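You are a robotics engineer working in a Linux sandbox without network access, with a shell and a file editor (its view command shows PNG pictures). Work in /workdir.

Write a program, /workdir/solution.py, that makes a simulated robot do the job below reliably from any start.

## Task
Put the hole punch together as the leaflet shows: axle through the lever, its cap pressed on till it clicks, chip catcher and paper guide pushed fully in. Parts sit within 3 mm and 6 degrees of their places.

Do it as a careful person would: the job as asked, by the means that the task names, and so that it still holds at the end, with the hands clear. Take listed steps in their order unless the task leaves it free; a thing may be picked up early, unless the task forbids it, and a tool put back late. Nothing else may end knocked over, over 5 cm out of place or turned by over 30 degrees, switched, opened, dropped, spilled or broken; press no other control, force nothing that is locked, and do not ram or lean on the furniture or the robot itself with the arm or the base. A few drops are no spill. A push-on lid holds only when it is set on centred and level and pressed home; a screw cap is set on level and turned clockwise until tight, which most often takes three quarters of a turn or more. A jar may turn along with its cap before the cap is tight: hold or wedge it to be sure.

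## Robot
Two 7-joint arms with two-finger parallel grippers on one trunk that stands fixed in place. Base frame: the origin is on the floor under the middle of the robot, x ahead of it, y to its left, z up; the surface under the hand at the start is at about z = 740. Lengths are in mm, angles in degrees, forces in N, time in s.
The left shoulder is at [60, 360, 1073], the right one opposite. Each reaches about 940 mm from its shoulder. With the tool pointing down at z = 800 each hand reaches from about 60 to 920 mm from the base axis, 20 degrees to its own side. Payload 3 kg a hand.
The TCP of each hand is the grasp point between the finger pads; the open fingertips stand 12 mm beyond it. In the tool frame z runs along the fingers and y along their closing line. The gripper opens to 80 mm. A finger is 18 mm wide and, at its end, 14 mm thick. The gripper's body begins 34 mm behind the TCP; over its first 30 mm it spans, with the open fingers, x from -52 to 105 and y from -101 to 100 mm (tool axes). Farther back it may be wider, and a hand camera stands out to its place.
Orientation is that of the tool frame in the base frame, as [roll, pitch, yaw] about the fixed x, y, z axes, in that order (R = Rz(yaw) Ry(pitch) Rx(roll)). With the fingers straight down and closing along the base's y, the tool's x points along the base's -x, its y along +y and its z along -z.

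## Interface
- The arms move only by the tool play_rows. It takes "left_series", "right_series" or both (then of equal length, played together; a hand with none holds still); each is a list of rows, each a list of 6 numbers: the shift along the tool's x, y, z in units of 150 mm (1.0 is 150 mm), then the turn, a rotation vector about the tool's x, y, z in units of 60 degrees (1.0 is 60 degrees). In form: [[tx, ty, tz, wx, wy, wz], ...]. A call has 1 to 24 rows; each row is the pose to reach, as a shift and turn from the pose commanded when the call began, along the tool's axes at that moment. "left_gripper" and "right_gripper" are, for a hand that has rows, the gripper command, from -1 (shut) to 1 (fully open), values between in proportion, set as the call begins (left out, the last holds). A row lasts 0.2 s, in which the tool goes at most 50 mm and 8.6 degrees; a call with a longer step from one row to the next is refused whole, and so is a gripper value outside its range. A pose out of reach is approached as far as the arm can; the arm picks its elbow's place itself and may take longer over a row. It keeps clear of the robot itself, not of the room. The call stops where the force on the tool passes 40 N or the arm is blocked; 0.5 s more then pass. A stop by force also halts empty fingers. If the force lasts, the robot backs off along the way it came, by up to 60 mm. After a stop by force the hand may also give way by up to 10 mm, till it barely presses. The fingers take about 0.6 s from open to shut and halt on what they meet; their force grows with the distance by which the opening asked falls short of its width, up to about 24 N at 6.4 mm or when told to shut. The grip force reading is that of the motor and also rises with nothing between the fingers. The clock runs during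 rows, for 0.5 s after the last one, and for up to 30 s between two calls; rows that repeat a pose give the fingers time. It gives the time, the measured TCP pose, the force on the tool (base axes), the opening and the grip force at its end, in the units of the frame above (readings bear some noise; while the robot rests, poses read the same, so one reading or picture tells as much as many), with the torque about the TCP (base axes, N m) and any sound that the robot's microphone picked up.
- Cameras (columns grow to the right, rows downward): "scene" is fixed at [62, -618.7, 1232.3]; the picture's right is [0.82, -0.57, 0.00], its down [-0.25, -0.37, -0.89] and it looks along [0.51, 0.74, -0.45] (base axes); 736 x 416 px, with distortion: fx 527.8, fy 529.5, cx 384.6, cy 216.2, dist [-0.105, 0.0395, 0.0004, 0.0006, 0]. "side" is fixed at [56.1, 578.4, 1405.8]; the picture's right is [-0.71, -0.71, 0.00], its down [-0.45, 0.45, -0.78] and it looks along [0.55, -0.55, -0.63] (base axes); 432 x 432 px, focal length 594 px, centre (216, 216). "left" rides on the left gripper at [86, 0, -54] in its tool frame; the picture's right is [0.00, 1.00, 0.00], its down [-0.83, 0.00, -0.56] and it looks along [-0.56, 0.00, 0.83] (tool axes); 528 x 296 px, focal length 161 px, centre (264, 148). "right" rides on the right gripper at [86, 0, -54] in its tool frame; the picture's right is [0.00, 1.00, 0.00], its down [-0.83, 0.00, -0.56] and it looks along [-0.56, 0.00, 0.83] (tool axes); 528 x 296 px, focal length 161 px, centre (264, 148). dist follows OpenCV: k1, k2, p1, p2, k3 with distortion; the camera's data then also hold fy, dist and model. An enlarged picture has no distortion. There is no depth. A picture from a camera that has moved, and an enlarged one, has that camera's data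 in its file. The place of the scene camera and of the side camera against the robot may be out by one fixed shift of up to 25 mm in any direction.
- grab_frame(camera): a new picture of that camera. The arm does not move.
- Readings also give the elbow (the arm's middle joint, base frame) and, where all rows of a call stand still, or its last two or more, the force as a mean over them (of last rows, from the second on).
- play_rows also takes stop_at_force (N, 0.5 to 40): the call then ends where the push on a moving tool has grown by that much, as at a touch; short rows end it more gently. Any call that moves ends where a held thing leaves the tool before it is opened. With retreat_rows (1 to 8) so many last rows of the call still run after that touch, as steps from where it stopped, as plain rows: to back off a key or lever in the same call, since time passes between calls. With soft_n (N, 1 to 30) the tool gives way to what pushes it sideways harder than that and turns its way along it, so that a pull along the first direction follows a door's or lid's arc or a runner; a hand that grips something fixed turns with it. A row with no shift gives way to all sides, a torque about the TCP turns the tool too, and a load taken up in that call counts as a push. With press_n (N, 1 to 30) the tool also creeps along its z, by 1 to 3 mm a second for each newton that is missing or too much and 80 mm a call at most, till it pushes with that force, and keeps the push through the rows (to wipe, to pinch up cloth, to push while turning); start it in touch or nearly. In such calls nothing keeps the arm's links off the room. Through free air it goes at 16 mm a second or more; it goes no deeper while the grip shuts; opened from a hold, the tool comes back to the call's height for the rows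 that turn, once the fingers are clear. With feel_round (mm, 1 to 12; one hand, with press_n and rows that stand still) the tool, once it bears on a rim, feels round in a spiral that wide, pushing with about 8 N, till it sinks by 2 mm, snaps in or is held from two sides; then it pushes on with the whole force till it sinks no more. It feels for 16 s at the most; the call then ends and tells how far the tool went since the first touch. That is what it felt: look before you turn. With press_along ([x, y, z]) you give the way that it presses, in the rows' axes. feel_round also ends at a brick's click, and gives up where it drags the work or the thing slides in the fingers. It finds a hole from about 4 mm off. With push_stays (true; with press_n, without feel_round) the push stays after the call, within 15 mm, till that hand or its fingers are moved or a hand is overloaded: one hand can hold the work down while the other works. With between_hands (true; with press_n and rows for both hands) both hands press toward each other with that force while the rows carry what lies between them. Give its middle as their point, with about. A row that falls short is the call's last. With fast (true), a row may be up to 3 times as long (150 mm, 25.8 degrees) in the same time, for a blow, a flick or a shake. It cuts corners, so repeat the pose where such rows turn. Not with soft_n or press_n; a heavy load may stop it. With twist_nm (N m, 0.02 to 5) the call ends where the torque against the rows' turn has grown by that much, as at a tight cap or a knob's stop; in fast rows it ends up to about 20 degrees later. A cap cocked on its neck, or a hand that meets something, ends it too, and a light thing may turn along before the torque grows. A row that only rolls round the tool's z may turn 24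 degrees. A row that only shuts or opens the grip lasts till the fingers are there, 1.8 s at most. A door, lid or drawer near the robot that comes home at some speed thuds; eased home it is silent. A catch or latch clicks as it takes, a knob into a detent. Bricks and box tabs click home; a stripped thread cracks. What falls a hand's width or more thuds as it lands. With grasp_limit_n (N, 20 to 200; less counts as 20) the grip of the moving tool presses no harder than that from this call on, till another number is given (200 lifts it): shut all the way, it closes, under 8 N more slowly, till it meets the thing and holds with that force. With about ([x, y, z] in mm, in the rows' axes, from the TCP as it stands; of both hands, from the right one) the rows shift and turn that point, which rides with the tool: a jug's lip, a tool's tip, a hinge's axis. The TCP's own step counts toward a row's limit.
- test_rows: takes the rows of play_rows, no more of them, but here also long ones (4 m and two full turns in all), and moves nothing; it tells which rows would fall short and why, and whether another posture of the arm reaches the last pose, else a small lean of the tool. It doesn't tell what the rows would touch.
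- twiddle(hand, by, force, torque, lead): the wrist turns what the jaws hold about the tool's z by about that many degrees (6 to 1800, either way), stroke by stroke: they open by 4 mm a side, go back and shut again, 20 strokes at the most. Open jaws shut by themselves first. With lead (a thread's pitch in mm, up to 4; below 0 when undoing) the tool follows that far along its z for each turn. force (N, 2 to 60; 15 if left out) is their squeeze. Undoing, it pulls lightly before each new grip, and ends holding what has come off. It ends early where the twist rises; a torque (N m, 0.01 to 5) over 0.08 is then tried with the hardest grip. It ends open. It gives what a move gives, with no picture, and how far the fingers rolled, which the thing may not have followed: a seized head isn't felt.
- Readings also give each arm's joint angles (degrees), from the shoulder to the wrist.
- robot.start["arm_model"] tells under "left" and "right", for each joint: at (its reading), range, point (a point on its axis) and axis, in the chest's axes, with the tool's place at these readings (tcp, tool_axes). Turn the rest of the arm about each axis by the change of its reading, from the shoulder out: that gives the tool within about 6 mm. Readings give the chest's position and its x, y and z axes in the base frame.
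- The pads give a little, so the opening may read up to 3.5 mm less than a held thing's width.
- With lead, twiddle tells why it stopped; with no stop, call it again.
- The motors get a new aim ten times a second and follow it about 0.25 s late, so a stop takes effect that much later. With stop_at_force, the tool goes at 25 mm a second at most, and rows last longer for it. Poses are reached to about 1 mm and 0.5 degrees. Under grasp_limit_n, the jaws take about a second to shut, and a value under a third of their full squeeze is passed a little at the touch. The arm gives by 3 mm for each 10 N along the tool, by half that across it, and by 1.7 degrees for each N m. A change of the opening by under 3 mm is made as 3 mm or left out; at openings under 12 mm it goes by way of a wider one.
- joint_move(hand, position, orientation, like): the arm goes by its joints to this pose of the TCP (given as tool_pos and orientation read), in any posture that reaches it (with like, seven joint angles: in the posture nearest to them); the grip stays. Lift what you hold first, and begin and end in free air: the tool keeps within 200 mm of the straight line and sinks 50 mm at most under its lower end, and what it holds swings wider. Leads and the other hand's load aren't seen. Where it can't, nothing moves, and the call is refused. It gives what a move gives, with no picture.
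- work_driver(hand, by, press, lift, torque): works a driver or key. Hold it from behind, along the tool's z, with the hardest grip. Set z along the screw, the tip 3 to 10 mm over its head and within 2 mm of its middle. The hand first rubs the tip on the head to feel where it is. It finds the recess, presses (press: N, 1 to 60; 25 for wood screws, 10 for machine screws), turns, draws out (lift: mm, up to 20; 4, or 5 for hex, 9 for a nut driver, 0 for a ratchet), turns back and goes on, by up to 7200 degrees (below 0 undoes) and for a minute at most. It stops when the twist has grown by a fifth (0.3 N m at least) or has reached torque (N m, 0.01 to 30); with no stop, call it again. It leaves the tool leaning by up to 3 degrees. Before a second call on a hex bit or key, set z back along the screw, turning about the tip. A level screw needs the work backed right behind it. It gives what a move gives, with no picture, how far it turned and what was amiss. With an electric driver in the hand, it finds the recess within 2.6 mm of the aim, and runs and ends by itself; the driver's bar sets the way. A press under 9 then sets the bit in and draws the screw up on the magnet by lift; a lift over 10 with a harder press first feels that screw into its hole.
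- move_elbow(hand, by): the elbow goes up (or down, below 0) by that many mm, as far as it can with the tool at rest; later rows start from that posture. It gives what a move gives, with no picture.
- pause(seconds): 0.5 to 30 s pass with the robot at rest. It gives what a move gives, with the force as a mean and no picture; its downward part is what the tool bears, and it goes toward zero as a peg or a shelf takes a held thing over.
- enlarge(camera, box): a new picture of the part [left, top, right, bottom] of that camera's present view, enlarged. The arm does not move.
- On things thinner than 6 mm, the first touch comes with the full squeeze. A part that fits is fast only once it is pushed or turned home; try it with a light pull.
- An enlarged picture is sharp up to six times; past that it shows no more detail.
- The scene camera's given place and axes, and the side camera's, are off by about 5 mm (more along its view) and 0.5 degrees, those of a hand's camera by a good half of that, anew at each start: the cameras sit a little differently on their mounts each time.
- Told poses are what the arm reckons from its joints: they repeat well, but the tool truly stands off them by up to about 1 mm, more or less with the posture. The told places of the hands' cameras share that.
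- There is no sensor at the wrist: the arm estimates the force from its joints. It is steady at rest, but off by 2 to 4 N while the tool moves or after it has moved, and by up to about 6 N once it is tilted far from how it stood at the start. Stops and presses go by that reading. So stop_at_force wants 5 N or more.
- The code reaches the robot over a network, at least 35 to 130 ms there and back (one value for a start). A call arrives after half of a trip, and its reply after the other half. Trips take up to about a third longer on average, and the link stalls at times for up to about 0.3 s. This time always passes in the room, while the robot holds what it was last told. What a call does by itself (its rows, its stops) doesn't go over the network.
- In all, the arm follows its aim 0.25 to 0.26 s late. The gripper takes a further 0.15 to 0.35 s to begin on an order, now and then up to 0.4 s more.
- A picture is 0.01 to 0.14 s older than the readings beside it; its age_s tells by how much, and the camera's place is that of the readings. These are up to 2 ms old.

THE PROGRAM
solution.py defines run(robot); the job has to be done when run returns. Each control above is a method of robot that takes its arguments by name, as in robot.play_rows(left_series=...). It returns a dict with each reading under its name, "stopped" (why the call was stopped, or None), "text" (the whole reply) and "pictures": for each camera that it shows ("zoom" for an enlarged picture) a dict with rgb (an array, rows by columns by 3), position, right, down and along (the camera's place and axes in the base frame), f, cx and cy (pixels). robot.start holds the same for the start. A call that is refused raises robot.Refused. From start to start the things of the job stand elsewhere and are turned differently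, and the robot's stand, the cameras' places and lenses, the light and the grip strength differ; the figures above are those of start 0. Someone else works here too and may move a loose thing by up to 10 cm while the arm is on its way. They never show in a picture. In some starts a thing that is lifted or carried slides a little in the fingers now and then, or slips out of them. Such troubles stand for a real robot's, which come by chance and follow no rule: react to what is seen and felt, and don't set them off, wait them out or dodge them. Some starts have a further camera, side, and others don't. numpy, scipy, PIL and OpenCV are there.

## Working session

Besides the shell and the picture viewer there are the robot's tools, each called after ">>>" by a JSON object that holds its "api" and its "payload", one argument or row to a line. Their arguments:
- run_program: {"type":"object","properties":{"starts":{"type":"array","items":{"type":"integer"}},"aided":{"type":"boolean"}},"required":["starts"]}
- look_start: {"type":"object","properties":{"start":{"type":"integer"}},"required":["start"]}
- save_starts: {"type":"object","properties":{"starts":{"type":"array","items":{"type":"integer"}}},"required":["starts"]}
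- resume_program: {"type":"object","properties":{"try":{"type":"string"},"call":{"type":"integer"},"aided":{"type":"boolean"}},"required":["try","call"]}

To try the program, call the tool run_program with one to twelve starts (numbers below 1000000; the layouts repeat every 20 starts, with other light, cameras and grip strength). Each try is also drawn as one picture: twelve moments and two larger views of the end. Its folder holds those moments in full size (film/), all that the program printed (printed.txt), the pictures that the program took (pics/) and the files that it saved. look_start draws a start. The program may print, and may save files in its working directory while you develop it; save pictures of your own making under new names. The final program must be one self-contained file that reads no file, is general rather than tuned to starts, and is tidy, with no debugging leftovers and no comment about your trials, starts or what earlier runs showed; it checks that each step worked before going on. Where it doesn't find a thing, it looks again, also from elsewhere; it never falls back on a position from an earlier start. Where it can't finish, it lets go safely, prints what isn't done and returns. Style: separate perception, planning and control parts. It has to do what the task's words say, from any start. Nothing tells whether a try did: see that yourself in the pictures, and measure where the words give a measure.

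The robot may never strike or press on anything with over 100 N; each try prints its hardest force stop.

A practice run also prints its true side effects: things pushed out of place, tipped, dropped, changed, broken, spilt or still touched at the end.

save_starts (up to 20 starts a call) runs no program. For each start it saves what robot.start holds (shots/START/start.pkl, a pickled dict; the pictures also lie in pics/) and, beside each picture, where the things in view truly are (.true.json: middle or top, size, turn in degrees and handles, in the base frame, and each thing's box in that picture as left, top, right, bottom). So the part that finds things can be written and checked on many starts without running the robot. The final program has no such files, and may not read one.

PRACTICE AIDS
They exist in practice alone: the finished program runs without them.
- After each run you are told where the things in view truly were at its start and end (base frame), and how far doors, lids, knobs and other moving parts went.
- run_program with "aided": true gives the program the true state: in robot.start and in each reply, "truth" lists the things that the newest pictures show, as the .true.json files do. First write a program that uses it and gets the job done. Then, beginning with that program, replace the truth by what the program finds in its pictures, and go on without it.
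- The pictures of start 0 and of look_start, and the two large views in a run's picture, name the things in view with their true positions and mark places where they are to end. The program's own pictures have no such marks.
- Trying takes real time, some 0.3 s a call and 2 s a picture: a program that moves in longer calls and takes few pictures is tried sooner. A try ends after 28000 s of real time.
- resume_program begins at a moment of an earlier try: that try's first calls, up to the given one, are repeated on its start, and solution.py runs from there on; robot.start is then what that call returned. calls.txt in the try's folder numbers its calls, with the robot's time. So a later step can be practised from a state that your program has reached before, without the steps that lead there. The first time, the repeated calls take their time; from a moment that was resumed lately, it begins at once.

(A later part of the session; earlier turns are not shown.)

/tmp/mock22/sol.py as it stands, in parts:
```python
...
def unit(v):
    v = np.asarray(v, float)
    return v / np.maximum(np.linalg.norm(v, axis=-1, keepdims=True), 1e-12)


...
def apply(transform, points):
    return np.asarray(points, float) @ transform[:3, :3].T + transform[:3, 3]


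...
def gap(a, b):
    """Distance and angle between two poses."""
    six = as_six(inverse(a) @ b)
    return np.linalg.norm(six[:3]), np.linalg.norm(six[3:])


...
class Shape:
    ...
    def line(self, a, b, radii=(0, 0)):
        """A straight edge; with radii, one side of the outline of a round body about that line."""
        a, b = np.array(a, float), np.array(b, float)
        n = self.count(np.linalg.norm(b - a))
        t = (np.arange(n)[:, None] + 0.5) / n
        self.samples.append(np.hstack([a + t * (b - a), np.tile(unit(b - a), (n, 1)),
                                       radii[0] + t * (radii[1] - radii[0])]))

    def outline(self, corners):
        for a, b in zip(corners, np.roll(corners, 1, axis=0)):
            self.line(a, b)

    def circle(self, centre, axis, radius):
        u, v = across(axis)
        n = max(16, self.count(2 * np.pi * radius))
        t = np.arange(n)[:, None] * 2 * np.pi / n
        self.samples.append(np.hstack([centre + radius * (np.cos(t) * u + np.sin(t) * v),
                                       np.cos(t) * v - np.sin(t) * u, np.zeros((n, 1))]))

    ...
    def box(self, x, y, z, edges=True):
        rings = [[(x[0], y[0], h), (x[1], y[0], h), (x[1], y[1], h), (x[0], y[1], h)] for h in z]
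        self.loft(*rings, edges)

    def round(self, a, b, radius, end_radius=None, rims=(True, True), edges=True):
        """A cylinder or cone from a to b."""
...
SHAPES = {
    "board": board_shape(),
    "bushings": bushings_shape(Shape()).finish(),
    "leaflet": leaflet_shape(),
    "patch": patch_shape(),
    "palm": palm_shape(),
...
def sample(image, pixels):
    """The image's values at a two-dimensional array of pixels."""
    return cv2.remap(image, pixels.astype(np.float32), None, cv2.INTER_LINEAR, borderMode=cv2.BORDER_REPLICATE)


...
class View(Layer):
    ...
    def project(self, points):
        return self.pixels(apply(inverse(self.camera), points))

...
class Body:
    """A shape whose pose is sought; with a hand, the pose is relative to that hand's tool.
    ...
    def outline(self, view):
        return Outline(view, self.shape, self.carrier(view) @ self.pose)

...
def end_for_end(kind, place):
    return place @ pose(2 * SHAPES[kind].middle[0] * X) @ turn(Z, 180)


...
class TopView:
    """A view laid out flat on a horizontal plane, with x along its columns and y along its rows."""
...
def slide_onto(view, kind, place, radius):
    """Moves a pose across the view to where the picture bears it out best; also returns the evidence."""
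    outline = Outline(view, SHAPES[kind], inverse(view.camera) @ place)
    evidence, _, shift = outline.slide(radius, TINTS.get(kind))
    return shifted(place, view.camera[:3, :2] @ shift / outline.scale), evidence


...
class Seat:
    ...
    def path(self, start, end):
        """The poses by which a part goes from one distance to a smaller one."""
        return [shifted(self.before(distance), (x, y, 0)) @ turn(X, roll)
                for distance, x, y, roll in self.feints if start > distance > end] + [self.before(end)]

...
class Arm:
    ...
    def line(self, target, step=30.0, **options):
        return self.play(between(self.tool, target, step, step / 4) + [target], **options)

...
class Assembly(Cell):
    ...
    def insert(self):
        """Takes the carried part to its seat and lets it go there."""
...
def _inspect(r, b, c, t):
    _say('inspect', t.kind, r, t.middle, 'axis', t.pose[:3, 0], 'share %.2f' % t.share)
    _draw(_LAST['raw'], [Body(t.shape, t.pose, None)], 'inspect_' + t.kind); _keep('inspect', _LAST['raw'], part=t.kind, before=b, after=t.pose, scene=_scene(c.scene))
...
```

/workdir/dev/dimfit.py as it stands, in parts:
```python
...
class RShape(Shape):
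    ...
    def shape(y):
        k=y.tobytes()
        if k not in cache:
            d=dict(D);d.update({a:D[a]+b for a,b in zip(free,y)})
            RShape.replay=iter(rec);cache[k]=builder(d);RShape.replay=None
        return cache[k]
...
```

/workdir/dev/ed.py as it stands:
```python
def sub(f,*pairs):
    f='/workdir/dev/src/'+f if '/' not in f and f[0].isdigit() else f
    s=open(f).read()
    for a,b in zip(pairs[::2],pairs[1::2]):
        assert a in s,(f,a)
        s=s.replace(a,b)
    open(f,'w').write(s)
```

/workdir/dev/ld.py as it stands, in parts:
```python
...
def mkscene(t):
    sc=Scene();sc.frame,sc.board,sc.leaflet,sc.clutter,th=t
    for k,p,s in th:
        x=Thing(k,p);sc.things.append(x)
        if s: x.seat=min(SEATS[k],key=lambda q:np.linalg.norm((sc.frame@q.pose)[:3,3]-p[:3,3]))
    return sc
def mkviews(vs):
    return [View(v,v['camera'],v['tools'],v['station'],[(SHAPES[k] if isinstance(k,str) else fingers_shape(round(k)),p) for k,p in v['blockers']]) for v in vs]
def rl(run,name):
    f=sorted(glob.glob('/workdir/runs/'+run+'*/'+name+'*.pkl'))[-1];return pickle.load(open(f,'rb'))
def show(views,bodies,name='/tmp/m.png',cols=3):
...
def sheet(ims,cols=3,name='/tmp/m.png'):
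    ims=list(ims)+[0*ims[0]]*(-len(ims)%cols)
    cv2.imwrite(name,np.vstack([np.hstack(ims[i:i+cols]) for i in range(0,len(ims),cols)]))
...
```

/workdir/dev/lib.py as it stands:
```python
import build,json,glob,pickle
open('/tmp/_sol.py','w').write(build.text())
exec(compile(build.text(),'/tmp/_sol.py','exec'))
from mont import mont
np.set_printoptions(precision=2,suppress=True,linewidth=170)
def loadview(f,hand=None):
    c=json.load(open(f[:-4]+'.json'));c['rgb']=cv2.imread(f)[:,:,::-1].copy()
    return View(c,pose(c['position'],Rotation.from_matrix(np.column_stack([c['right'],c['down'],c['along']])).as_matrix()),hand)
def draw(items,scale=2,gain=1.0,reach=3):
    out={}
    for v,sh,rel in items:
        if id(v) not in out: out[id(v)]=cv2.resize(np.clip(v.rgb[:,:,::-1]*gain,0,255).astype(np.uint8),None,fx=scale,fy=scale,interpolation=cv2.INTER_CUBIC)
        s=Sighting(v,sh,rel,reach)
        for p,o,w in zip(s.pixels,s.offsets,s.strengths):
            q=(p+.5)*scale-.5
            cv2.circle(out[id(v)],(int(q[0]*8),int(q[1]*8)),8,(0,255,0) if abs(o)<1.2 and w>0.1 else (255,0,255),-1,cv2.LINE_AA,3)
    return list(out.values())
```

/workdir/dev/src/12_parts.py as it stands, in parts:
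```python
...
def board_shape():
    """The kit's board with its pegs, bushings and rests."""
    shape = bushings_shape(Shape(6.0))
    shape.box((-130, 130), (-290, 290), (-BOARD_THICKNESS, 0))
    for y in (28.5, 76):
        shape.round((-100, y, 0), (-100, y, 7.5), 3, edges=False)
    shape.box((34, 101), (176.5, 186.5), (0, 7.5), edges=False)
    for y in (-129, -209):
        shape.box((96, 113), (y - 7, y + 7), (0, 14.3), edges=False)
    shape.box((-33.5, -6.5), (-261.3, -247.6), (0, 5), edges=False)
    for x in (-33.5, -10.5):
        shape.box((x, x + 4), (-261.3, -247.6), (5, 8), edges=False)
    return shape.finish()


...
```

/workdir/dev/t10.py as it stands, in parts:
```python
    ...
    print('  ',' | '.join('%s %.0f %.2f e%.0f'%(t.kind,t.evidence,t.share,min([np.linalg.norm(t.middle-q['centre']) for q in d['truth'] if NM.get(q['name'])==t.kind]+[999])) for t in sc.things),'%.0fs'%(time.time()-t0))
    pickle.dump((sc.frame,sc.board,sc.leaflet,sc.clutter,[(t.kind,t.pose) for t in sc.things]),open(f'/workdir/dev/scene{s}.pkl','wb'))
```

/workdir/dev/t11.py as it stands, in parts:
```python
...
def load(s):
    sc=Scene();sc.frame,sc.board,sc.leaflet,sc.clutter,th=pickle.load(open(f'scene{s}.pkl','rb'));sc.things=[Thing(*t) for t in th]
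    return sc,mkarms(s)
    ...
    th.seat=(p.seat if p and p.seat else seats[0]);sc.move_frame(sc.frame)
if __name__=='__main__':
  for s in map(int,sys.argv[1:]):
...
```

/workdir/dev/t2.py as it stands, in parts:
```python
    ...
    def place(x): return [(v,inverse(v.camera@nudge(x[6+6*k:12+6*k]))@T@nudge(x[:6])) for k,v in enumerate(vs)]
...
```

View /tmp/m.png

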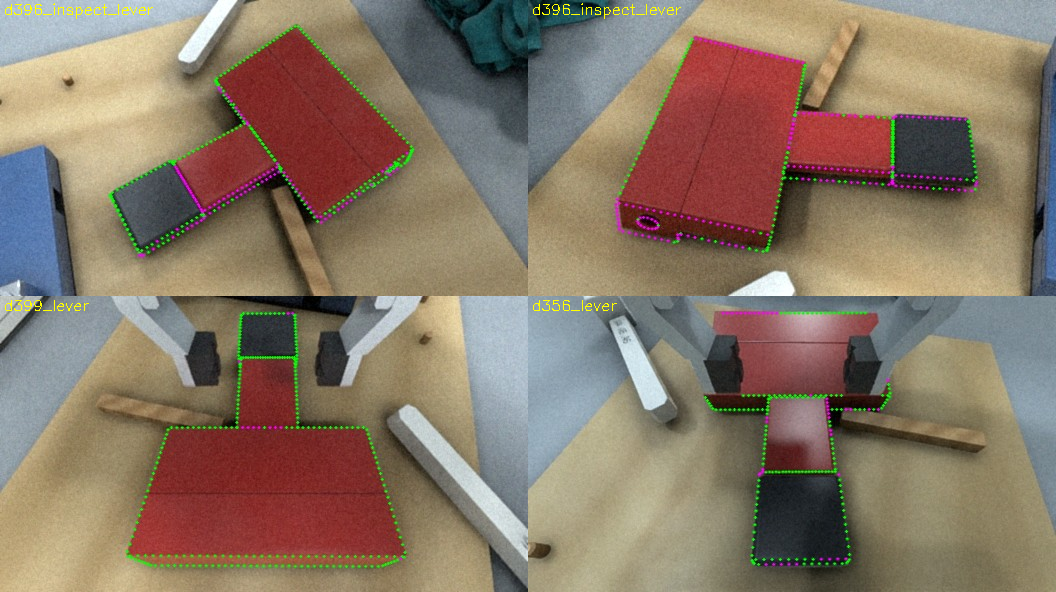

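```bash
cd /workdir/dev; export OMP_NUM_THREADS=1 OPENBLAS_NUM_THREADS=1; cat ld.py | head -40; ls ../runs/022_start102/v*survey* ../runs/022_start100/v*survey*; cat > /tmp/q.py <<'EOF'
import sys; sys.path.insert(0,'/workdir/dev')
import os; os.chdir('/workdir/dev')
from ld import *
f=sorted(glob.glob('/workdir/runs/022_start102/v*survey*'))[1]
d=pickle.load(open(f,'rb'));vs=mkviews(d['views']);sc=mkscene(d['scene']);b=sc.board;print(b[:3,3])
ims=[]
for v,(x0,x1,y0,y1) in((vs[0],(-10,125,150,215)),(vs[1],(-50,135,-285,-110))):
    t=TopView(v,b[:2,3]+(x0,y0),b[:2,3]+(x1,y1),b[2,3]+7.5,0.25);im=np.clip(t.rgb[:,:,::-1]*1.2,0,255).astype(np.uint8).copy()
    for rings in SHAPES['board'].rings:
        c=apply(b,np.vstack(rings));c=c[c[:,2]>c[:,2].max()-.1];eye=v.camera[:3,3];c=eye+(c-eye)*(eye[2]-t.level)/(eye[2]-c[:,2:])
        cv2.polylines(im,[cv2.convexHull(((c-t.points[0,0])[:,:2]*4).astype(np.int32))],True,(0,255,0),1)
    for x in range(x0,x1,20): cv2.putText(im,str(x),(4*(x-x0),12),0,.4,(0,0,255),1);cv2.line(im,(4*(x-x0),0),(4*(x-x0),20),(0,0,255))
    ims.append(im)
H=max(i.shape[0] for i in ims);cv2.imwrite('/tmp/m.png',np.hstack([np.pad(i,((0,H-len(i)),(0,0),(0,0))) for i in ims]))
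EOF
python3 /tmp/q.py
```

```text
from lib import *
def mkscene(t):
    sc=Scene();sc.frame,sc.board,sc.leaflet,sc.clutter,th=t
    for k,p,s in th:
        x=Thing(k,p);sc.things.append(x)
        if s: x.seat=min(SEATS[k],key=lambda q:np.linalg.norm((sc.frame@q.pose)[:3,3]-p[:3,3]))
    return sc
def mkviews(vs):
    return [View(v,v['camera'],v['tools'],v['station'],[(SHAPES[k] if isinstance(k,str) else fingers_shape(round(k)),p) for k,p in v['blockers']]) for v in vs]
def rl(run,name):
    f=sorted(glob.glob('/workdir/runs/'+run+'*/'+name+'*.pkl'))[-1];return pickle.load(open(f,'rb'))
def show(views,bodies,name='/tmp/m.png',cols=3):
    ims=[]
    for v in views:
        im=np.clip(v.rgb[:,:,::-1]*min(2.0,120/v.rgb.mean()),0,255).astype(np.uint8).copy()
        for b in bodies:
            s=Sighting(v,b.shape,b.carrier(v)@b.pose,0.3)
            for p,o,w in zip(s.pixels,s.offsets,s.strengths):
                cv2.circle(im,(int(p[0]*8),int(p[1]*8)),7,(0,255,0) if abs(o)<1.3 and w>0.1 else (255,0,255),-1,cv2.LINE_AA,3)
        ims.append(cv2.resize(im,(528,296))[::-1,::-1])
    return ims
def sheet(ims,cols=3,name='/tmp/m.png'):
    ims=list(ims)+[0*ims[0]]*(-len(ims)%cols)
    cv2.imwrite(name,np.vstack([np.hstack(ims[i:i+cols]) for i in range(0,len(ims),cols)]))
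def pic(run,n):
    f=glob.glob('/workdir/runs/%s*/pics/%03d_*.png'%(run,n))[0];c=json.load(open(f[:-4]+'.json'));c['rgb']=cv2.imread(f)[:,:,::-1].copy();return c
def told(c): return pose(c['position'],Rotation.from_matrix(np.column_stack([c['right'],c['down'],c['along']])).as_matrix())
../runs/022_start100/v038_survey.pkl
../runs/022_start100/v484_survey.pkl
../runs/022_start100/v537_survey.pkl
../runs/022_start100/v710_survey.pkl
../runs/022_start100/v739_survey.pkl
../runs/022_start100/v914_survey.pkl
../runs/022_start102/v038_survey.pkl
../runs/022_start102/v492_survey.pkl
../runs/022_start102/v521_survey.pkl
../runs/022_start102/v551_survey.pkl
../runs/022_start102/v588_survey.pkl
../runs/022_start102/v619_survey.pkl
[600.23  35.54 747.84]
```

View /tmp/m.png

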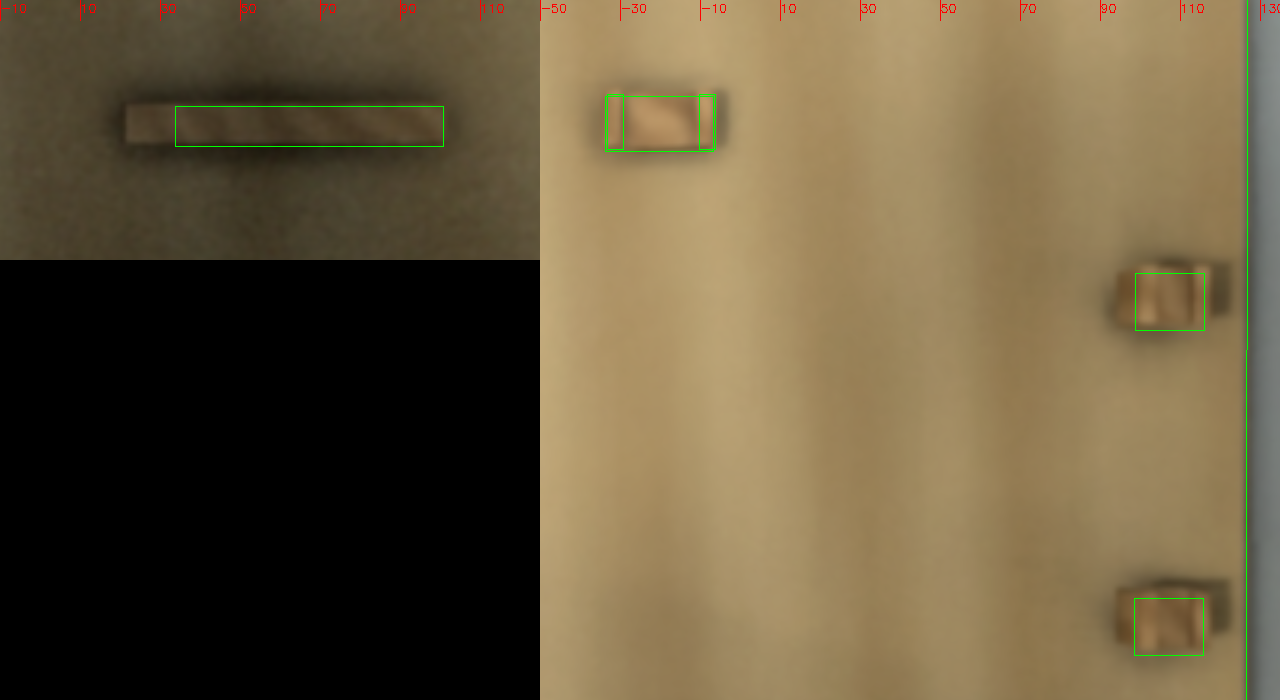

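```bash
cd /workdir/dev; export OMP_NUM_THREADS=1 OPENBLAS_NUM_THREADS=1; python3 - <<'EOF'
from ed import sub
sub('12_parts.py','shape.box((34, 101), (176.5, 186.5), (0, 7.5), edges=False)','shape.box((20, 101), (176, 186.5), (0, 7.5), edges=False)',
'''    for y in (-129, -209):
        shape.box((96, 113), (y - 7, y + 7), (0, 14.3), edges=False)
''','''    for y in (-129.5, -209.5):
        for x, height in (((96, 100), 19), ((100, 109), 14.3), ((109, 113), 19)):
            shape.box(x, (y - 7, y + 7), (0, height), edges=False)
''')
EOF
grep "^\[1[4-8]" ../runs/022_start110/trace.txt | grep "slid\|share pin" | cut -c1-150; cat > /tmp/q.py <<'EOF'
import sys; sys.path.insert(0,'/workdir/dev')
import os; os.chdir('/workdir/dev')
from ld import *
d=rl('022_start110','v156');v=mkviews([d['last']])[0];b=Body(SHAPES['pin'],d['load'],None,d['hand'])
ims=show([v],[b])+show(mkviews(d['views'])[:1],[b])
ims+=[cv2.imread(f)[:296,:528] for f in sorted(glob.glob('/workdir/runs/022_start110/d1[34]*pin.jpg'))[-2:]]
sheet(ims,2)
EOF
python3 /tmp/q.py
```

```text
[140|388]   share pin 0.51 [ 796.73 -301.83  750.89   11.22   -0.89  170.56]
[156|432]   slid True
[156|432]   share pin 0.38 in hand [-31.71   0.17  37.22   0.82  -0.    -0.57]
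[156|433]   share pin 0.39 in hand [-31.21   0.03  37.27   0.82   0.    -0.57]
[164|444]   slid True
[164|444]   share pin 0.46 in hand [-27.09  -0.55  41.67   0.74   0.01  -0.67]
[164|445]   share pin 0.52 in hand [-23.17   0.22  45.97   0.65  -0.    -0.76]
[171|456]   slid True
[171|456]   share pin 0.35 in hand [-19.42  -0.58  48.7    0.58   0.01  -0.81]
[171|457]   share pin 0.44 in hand [-14.66  -0.39  52.18   0.46   0.01  -0.89]
[182|479]   slid True
[182|480]   share pin 0.15 in hand [-22.15   0.53  49.95   0.65  -0.01  -0.76]
[182|480]   share pin 0.15 in hand [-22.15   0.53  49.95   0.65  -0.01  -0.76]
```

View /tmp/m.png

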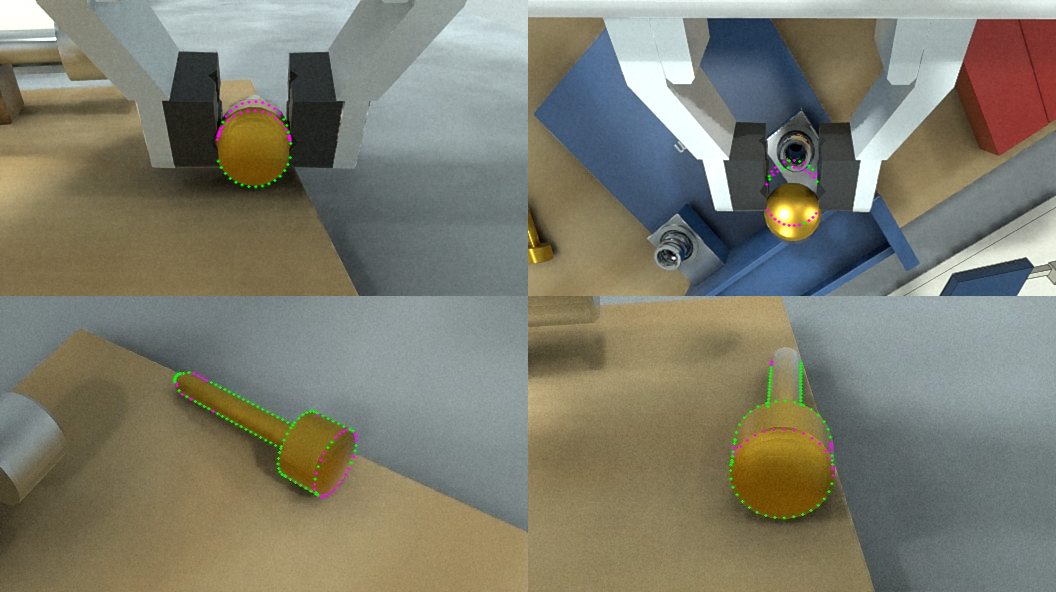

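```bash
cd /workdir/dev; export OMP_NUM_THREADS=1 OPENBLAS_NUM_THREADS=1; grep "^\[4[1-5]" ../runs/022_start102/trace.txt | grep "slid\|share cap" | cut -c1-150; cat > /tmp/q.py <<'EOF'
import sys; sys.path.insert(0,'/workdir/dev')
import os; os.chdir('/workdir/dev')
from ld import *
ims=[]
for run,n in (('022_start102','v424'),('022_start100','v432')):
    d=rl(run,n);v=mkviews([d['last']])[0];b=Body(SHAPES['cap'],d['load'],None,d['hand']);vs=mkviews(d['views'])
    for w in [v,vs[0],vs[2],vs[4]]:
        c=w.project(apply(w.tools[d['hand']]@d['load'],(9,0,0)));s=w.focal/np.linalg.norm(w.camera[:3,3]-w.tools[d['hand']][:3,3]);k=8/s
        im=255*(np.clip(w.rgb[:,:,::-1]/255*120/w.rgb.mean(),0,1))**.6
        M=np.array([[-k,0,190+k*c[0]],[0,-k,190+k*c[1]]]);im=cv2.warpAffine(im.astype(np.uint8),M,(380,380),flags=cv2.INTER_CUBIC)
        for p in b.outline(w).pixels: cv2.circle(im,tuple(int(x) for x in M@np.r_[p,1]),1,(0,255,0),-1)
        ims.append(im)
sheet(ims,4)
EOF
python3 /tmp/q.py
```

```text
[424|943]   slid True
[424|943]   share cap 0.26 in hand [-11.55   0.25   5.72   0.99  -0.01   0.11]
[424|944]   share cap 0.26 in hand [-11.55   0.25   5.71   0.99  -0.01   0.11]
[431|952]   slid True
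[431|952]   share cap 0.18 in hand [-5.    0.12  0.01  1.   -0.    0.08]
[431|952]   share cap 0.18 in hand [-4.98  0.13 -0.01  1.   -0.    0.08]
[440|968]   slid False
[440|968]   share cap 0.12 in hand [-4.49  0.09 -1.04  0.99 -0.    0.11]
[449|978]   slid False
[449|978]   share cap 0.12 in hand [-4.49  0.09 -1.03  0.99 -0.    0.11]
[449|979]   share cap 0.11 in hand [-4.75  0.01  0.5   1.    0.    0.04]
```

View /tmp/m.png

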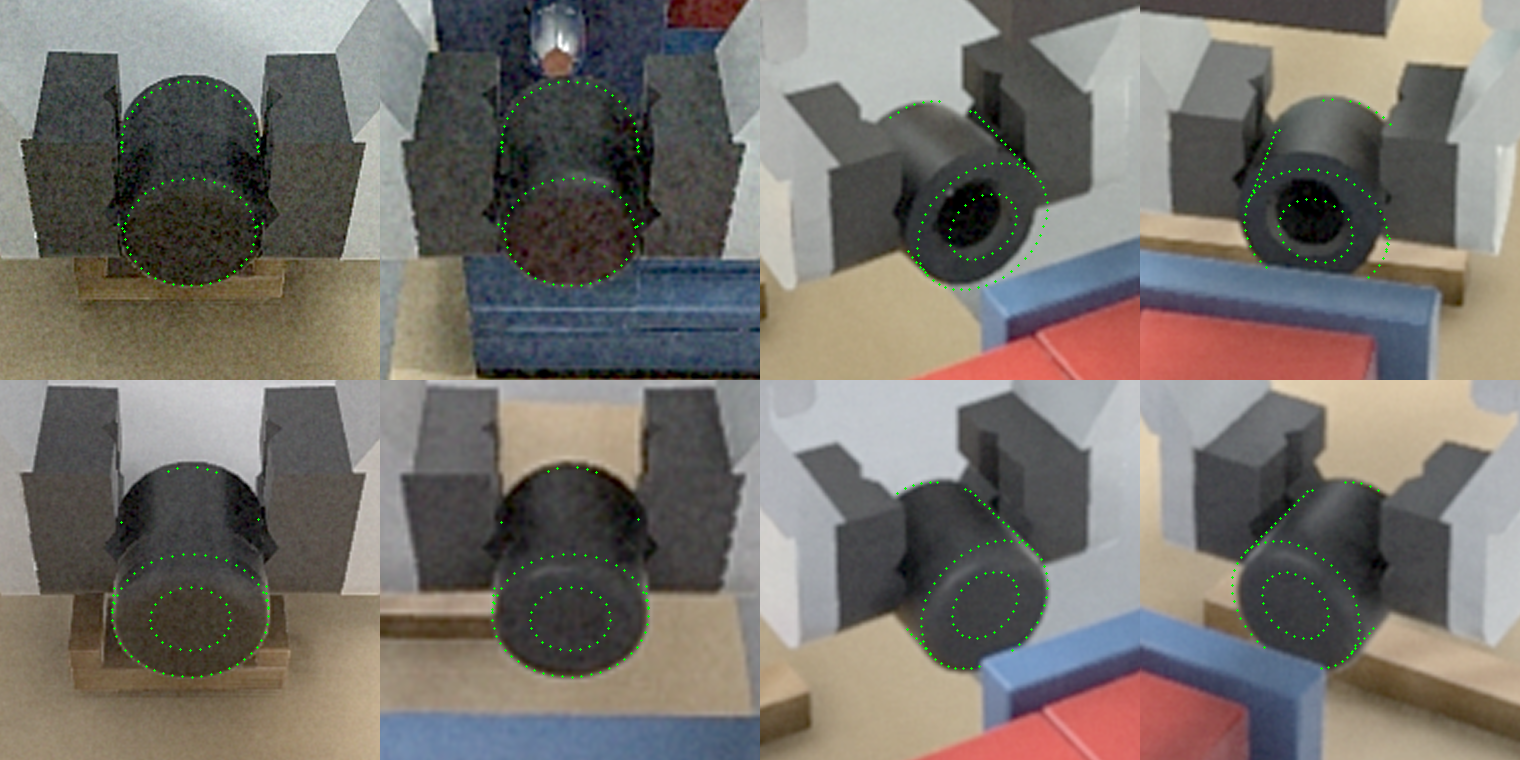

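```bash
cd /workdir/dev; export OMP_NUM_THREADS=1 OPENBLAS_NUM_THREADS=1; cat > t34.py <<'EOF'
# all cap inspections: crops
from ld import *
import sys
def crop(w,place,size=190,k0=4.6):
    m=apply(place,(9,0,0));c=w.project(m);k=k0/(w.focal/np.linalg.norm(w.camera[:3,3]-m))
    im=255*(np.clip(w.rgb[:,:,::-1]/255*120/w.rgb.mean(),0,1))**.6
    M=np.array([[-k,0,size/2+k*c[0]],[0,-k,size/2+k*c[1]]]);im=cv2.warpAffine(im.astype(np.uint8),M,(size,size),flags=cv2.INTER_CUBIC)
    cv2.circle(im,tuple(int(x) for x in M@np.r_[w.project(place[:3,3]),1]),1,(0,255,0),-1);return im
def caps():
    for f in sorted(glob.glob('/workdir/runs/0[12]*/v*_inspect.pkl')):
        d=pickle.load(open(f,'rb'))
        if d['part']=='cap': yield f,d
if __name__=='__main__':
    ims=[]
    for f,d in caps():
        for w in mkviews(d['views']):
            im=crop(w,d['after']);cv2.putText(im,f.split('runs/')[1][:-12].replace('_start',' '),(2,12),0,.4,(0,255,255),1);ims.append(im)
    print(len(ims));sheet(ims[:48],8)
EOF
python3 t34.py
```

```text
48
```

View /tmp/m.png

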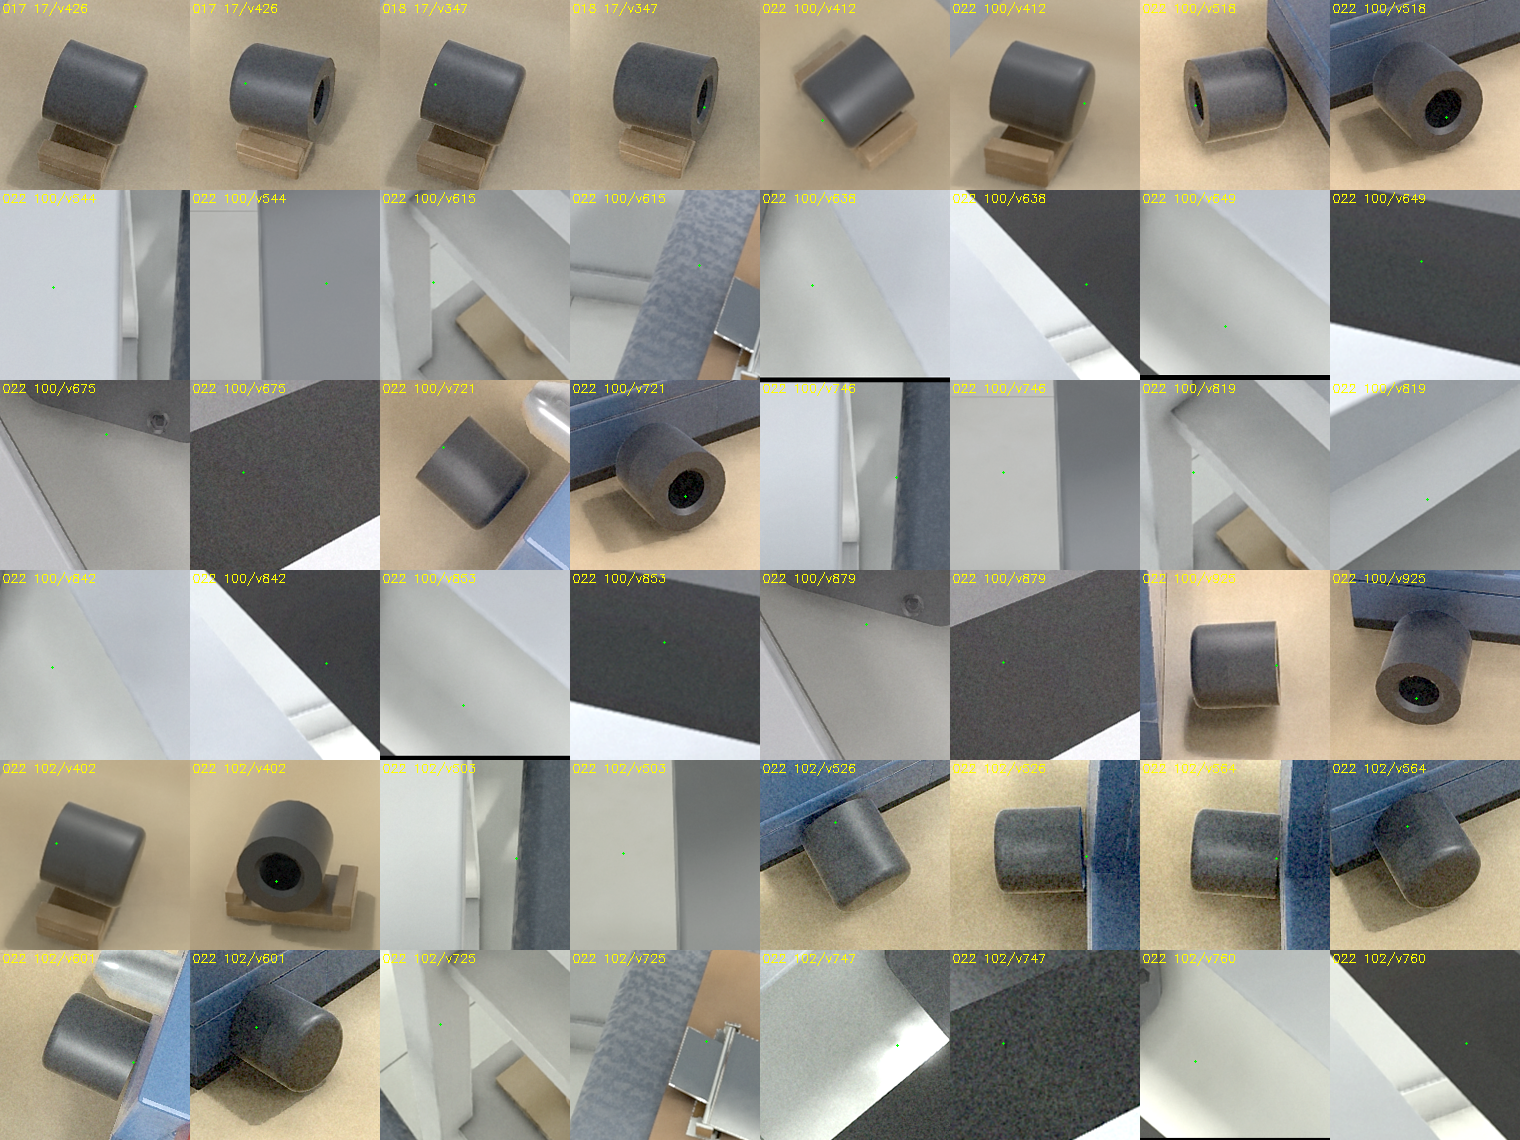

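```bash
cd /workdir/dev; export OMP_NUM_THREADS=1 OPENBLAS_NUM_THREADS=1; for s in 100 102; do grep "plan cap\|SETBACK\|inspect cap True\|share cap" ../runs/022_start$s/trace.txt | awk -F'[[|]' '$2>470' | sed 's/  */ /g' | cut -c1-170; done; cat > t35.py <<'EOF'
from t34 import *
rings=np.multiply.outer((2.5,6.8),[(0,np.cos(t),np.sin(t)) for t in np.arange(16)*np.pi/8])
def num(w,place):
    for option in (place,end_for_end('cap',place)):
        facing=option[:3,0]@unit(option[:3,3]-w.camera[:3,3])
        if facing<=0.1: continue
        p=slide_onto(w,'cap',option,2.5)[0];px=w.project(apply(p,rings));v=np.log(sample(w.smooth.mean(axis=2),px)+2)
        print('   ','same' if option is place else 'flip','facing %.2f'%facing,'shift %.1f'%gap(p,option)[0],'in',np.percentile(v[0],(25,50,75)).round(2),'out',np.percentile(v[1],(25,50,75)).round(2))
for f,d in caps():
    if abs(d['after'][1,3])<300 and d['after'][0,3]>500:
        print(f[-32:],d['before'][:3,0],d['after'][:3,0])
        for w in mkviews(d['views']): num(w,d['after'])
for run,n in (('022_start100','v432'),('022_start102','v424')):
    d=rl(run,n);print(run)
    for w in mkviews([d['last']]+d['views']): num(w,w.tools[d['hand']]@d['load'])
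EOF
python3 t35.py
```

```text
[550|1247] share cap 0.01 [686.56 97.25 827.05 0.33 -0.38 92. ]
[550|1247] SETBACK the cap is not on its seat
[691|1506] SETBACK no cap is to be found
[752|1651] share cap 0.01 [686.95 97.3 826.86 0.17 -0.2 92.2 ]
[752|1651] SETBACK the cap is not on its seat
[895|1873] SETBACK no cap is to be found
[925|1946] inspect cap True [684.54 112.14 756.58] axis [-0.02 -1. 0. ] share 0.32
[925|1953] plan cap left 1.9 [685 117 765] lean34@-91 yaw89 -> [412 -68 757] lean34@135 yaw-45 g[4.4 0. 8. ] STAGING
[929|1969] share cap 0.00 [679.67 116.04 756.55 -0.18 -0.17 -90.89]
[929|1969] SETBACK the cap is no longer there
[473|1040] share cap 0.05 [694.03 86.68 827.18 -0.09 0.05 88.36]
[473|1040] SETBACK the cap is not on its seat
[526|1160] inspect cap True [692.99 96.14 756.8 ] axis [ 0.02 1. -0.01] share 0.31
[526|1160] plan cap left 3.0 [693 106 765] lean34@-91 yaw89 -> [695 107 835] lean34@-91 yaw89 g[18.4 0. 8. ] short 0
[530|1173] share cap 0.00 [687.79 82.24 756.86 -0.31 0.31 88.73]
[530|1173] SETBACK the cap is no longer there
[564|1255] inspect cap True [692.15 99.51 756.87] axis [0.08 1. 0.01] share 0.28
[564|1256] plan cap left 3.0 [693 109 765] lean33@-95 yaw85 -> [691 109 835] lean34@-90 yaw90 g[18.4 0. 8. ] short 0
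[568|1266] share cap 0.00 [686.44 85.63 756.74 0.6 -0.65 85.45]
[568|1266] SETBACK the cap is no longer there
[625|1417] share cap 0.01 [692.32 90.95 827.4 0.26 -0.26 89.74]
[625|1417] SETBACK the cap is not on its seat
[760|1628] SETBACK no cap is to be found
uns/017_start17/v426_inspect.pkl [-1.    0.02 -0.03] [ 0.01 -1.    0.01]
    same facing 0.14 shift 0.9 in [3.95 4.05 4.1 ] out [3.66 4.09 4.12]
    flip facing 0.16 shift 1.4 in [2.14 2.79 3.08] out [3.16 3.43 3.5 ]
uns/018_start17/v347_inspect.pkl [-1.    0.01 -0.04] [0.   1.   0.01]
    flip facing 0.15 shift 0.6 in [3.44 3.89 4.1 ] out [3.52 3.88 4.15]
    same facing 0.15 shift 1.3 in [2.56 3.02 3.12] out [3.2  3.34 3.42]
ns/022_start100/v412_inspect.pkl [-0.02 -1.    0.05] [ 0.01 -1.   -0.  ]
    same facing 0.22 shift 0.0 in [3.93 4.01 4.1 ] out [3.4  3.99 4.12]
    same facing 0.23 shift 1.3 in [3.52 3.64 3.69] out [3.56 3.7  3.84]
ns/022_start100/v518_inspect.pkl [-0.02 -1.   -0.02] [-0.02 -1.   -0.01]
    same facing 0.17 shift 0.9 in [2.02 2.83 3.1 ] out [3.31 3.51 3.56]
    same facing 0.69 shift 1.9 in [1.18 1.3  1.49] out [3.18 3.24 3.28]
ns/022_start100/v721_inspect.pkl [0.   1.   0.02] [-0.03 -1.   -0.01]
    same facing 0.70 shift 0.6 in [1.3  1.5  1.68] out [3.22 3.24 3.25]
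ns/022_start100/v925_inspect.pkl [-0.01 -1.   -0.02] [-0.02 -1.    0.  ]
    same facing 0.58 shift 1.8 in [1.3  1.41 1.56] out [2.84 2.89 2.95]
ns/022_start102/v402_inspect.pkl [-1.    0.01 -0.03] [0.   1.   0.01]
    flip facing 0.17 shift 0.0 in [3.87 4.11 4.23] out [3.65 4.1  4.36]
    same facing 0.75 shift 2.2 in [1.21 1.27 1.36] out [3.03 3.05 3.07]
ns/022_start102/v526_inspect.pkl [-1.    0.03  0.01] [ 0.02  1.   -0.01]
    flip facing 0.30 shift 0.9 in [2.75 2.86 3.07] out [2.93 3.22 3.3 ]
ns/022_start102/v564_inspect.pkl [0.01 1.   0.01] [0.08 1.   0.01]
    flip facing 0.53 shift 1.3 in [2.53 2.58 2.65] out [2.56 2.61 2.68]
ns/022_start102/v601_inspect.pkl [0.03 1.   0.  ] [ 0.08  1.   -0.  ]
    flip facing 0.53 shift 1.8 in [2.61 2.69 2.75] out [2.6  2.7  2.77]
022_start100
    same facing 0.76 shift 0.7 in [2.72 2.75 2.8 ] out [2.72 2.87 3.06]
    same facing 0.76 shift 0.0 in [2.68 2.74 2.76] out [2.71 2.82 2.97]
    same facing 0.72 shift 0.0 in [2.58 2.61 2.65] out [2.68 2.81 3.09]
    same facing 0.72 shift 0.0 in [2.74 2.77 2.78] out [2.78 2.82 3.06]
    same facing 0.72 shift 0.8 in [2.53 2.56 2.6 ] out [2.47 2.62 2.74]
    same facing 0.72 shift 0.7 in [2.61 2.64 2.66] out [2.6  2.73 2.84]
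022_start102
    flip facing 0.78 shift 1.7 in [1.81 1.88 1.97] out [1.78 1.92 2.13]
    flip facing 0.78 shift 0.8 in [2.18 2.26 2.4 ] out [2.05 2.19 2.47]
    same facing 0.73 shift 1.5 in [1.02 1.33 1.44] out [2.44 2.62 2.69]
    same facing 0.73 shift 2.0 in [0.82 0.98 1.01] out [2.42 2.49 2.58]
    same facing 0.80 shift 2.0 in [0.84 0.99 1.19] out [2.21 2.36 2.42]
    same facing 0.80 shift 2.1 in [0.9  1.1  1.23] out [2.39 2.49 2.53]
```

```bash
cd /workdir/dev; grep -h "inspect" ../runs/02[0-2]*/trace.txt | awk '{k=$3" "$4; s[k]=s[k]" "$NF} END{for(k in s) print k, s[k]}' | sort; grep "inspect cap" ../runs/022_start100/trace.txt | sed 's/  */ /g' | cut -c1-120
```

```text
axle True  0.43 0.40
cap False  0.24 0.00 0.00 0.01 0.02 0.00 0.24 0.00 0.00 0.00 0.02 0.00 0.00 0.24 0.00 0.00 0.01
cap True  0.41 0.32 0.29 0.31 0.28
lever False  0.00
lever True  0.49 0.42 0.30 0.35 0.34 0.37 0.39
pin True  0.47 0.50 0.47 0.51 0.48 0.49 0.47 0.44 0.47 0.44 0.49 0.47 0.48 0.50 0.50 0.47 0.44 0.48
spring False  0.10 0.06 0.11
spring True  0.40 0.43 0.45 0.44 0.46 0.35 0.38 0.39 0.42 0.43 0.34 0.36 0.41 0.42 0.41 0.44 0.36 0.40 0.38
[412|928] inspect cap True [ 578.68 -218.72 760.96] axis [ 0.01 -1. -0. ] share 0.41
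[518|1162] inspect cap False [684.09 112.51 756.62] axis [-0.02 -1. -0.01] share 0.24
[544|1231] inspect cap False [ 364.88 -419.88 748.56] axis [ 0.07 -1. -0. ] share 0.00
[615|1369] inspect cap False [ 602.62 -474.18 748.61] axis [ 0.7 0.72 -0.01] share 0.00
[638|1414] inspect cap False [ 211.87 -172.49 748.55] axis [ 0.88 -0.47 0. ] share 0.01
[649|1438] inspect cap False [ 206.46 -242.37 748.63] axis [ 0.89 0.46 -0.01] share 0.02
[675|1482] inspect cap False [199.63 107.03 748.66] axis [ 0.71 0.7 -0.01] share 0.00
[721|1578] inspect cap False [684.82 112.12 756.66] axis [-0.03 -1. -0.01] share 0.24
[746|1634] inspect cap False [ 369.36 -428.68 748.69] axis [ 0.07 1. -0.02] share 0.00
[819|1759] inspect cap False [ 597.6 -471.71 748.57] axis [ 0.69 0.73 -0. ] share 0.00
[842|1797] inspect cap False [ 211.99 -172. 748.62] axis [ 0.89 -0.45 -0.01] share 0.00
[853|1818] inspect cap False [ 206.94 -242.48 748.63] axis [0.91 0.41 0.01] share 0.02
[879|1854] inspect cap False [198.38 108.45 748.68] axis [ 0.71 0.7 -0.02] share 0.00
[925|1946] inspect cap True [684.54 112.14 756.58] axis [-0.02 -1. 0. ] share 0.32
```

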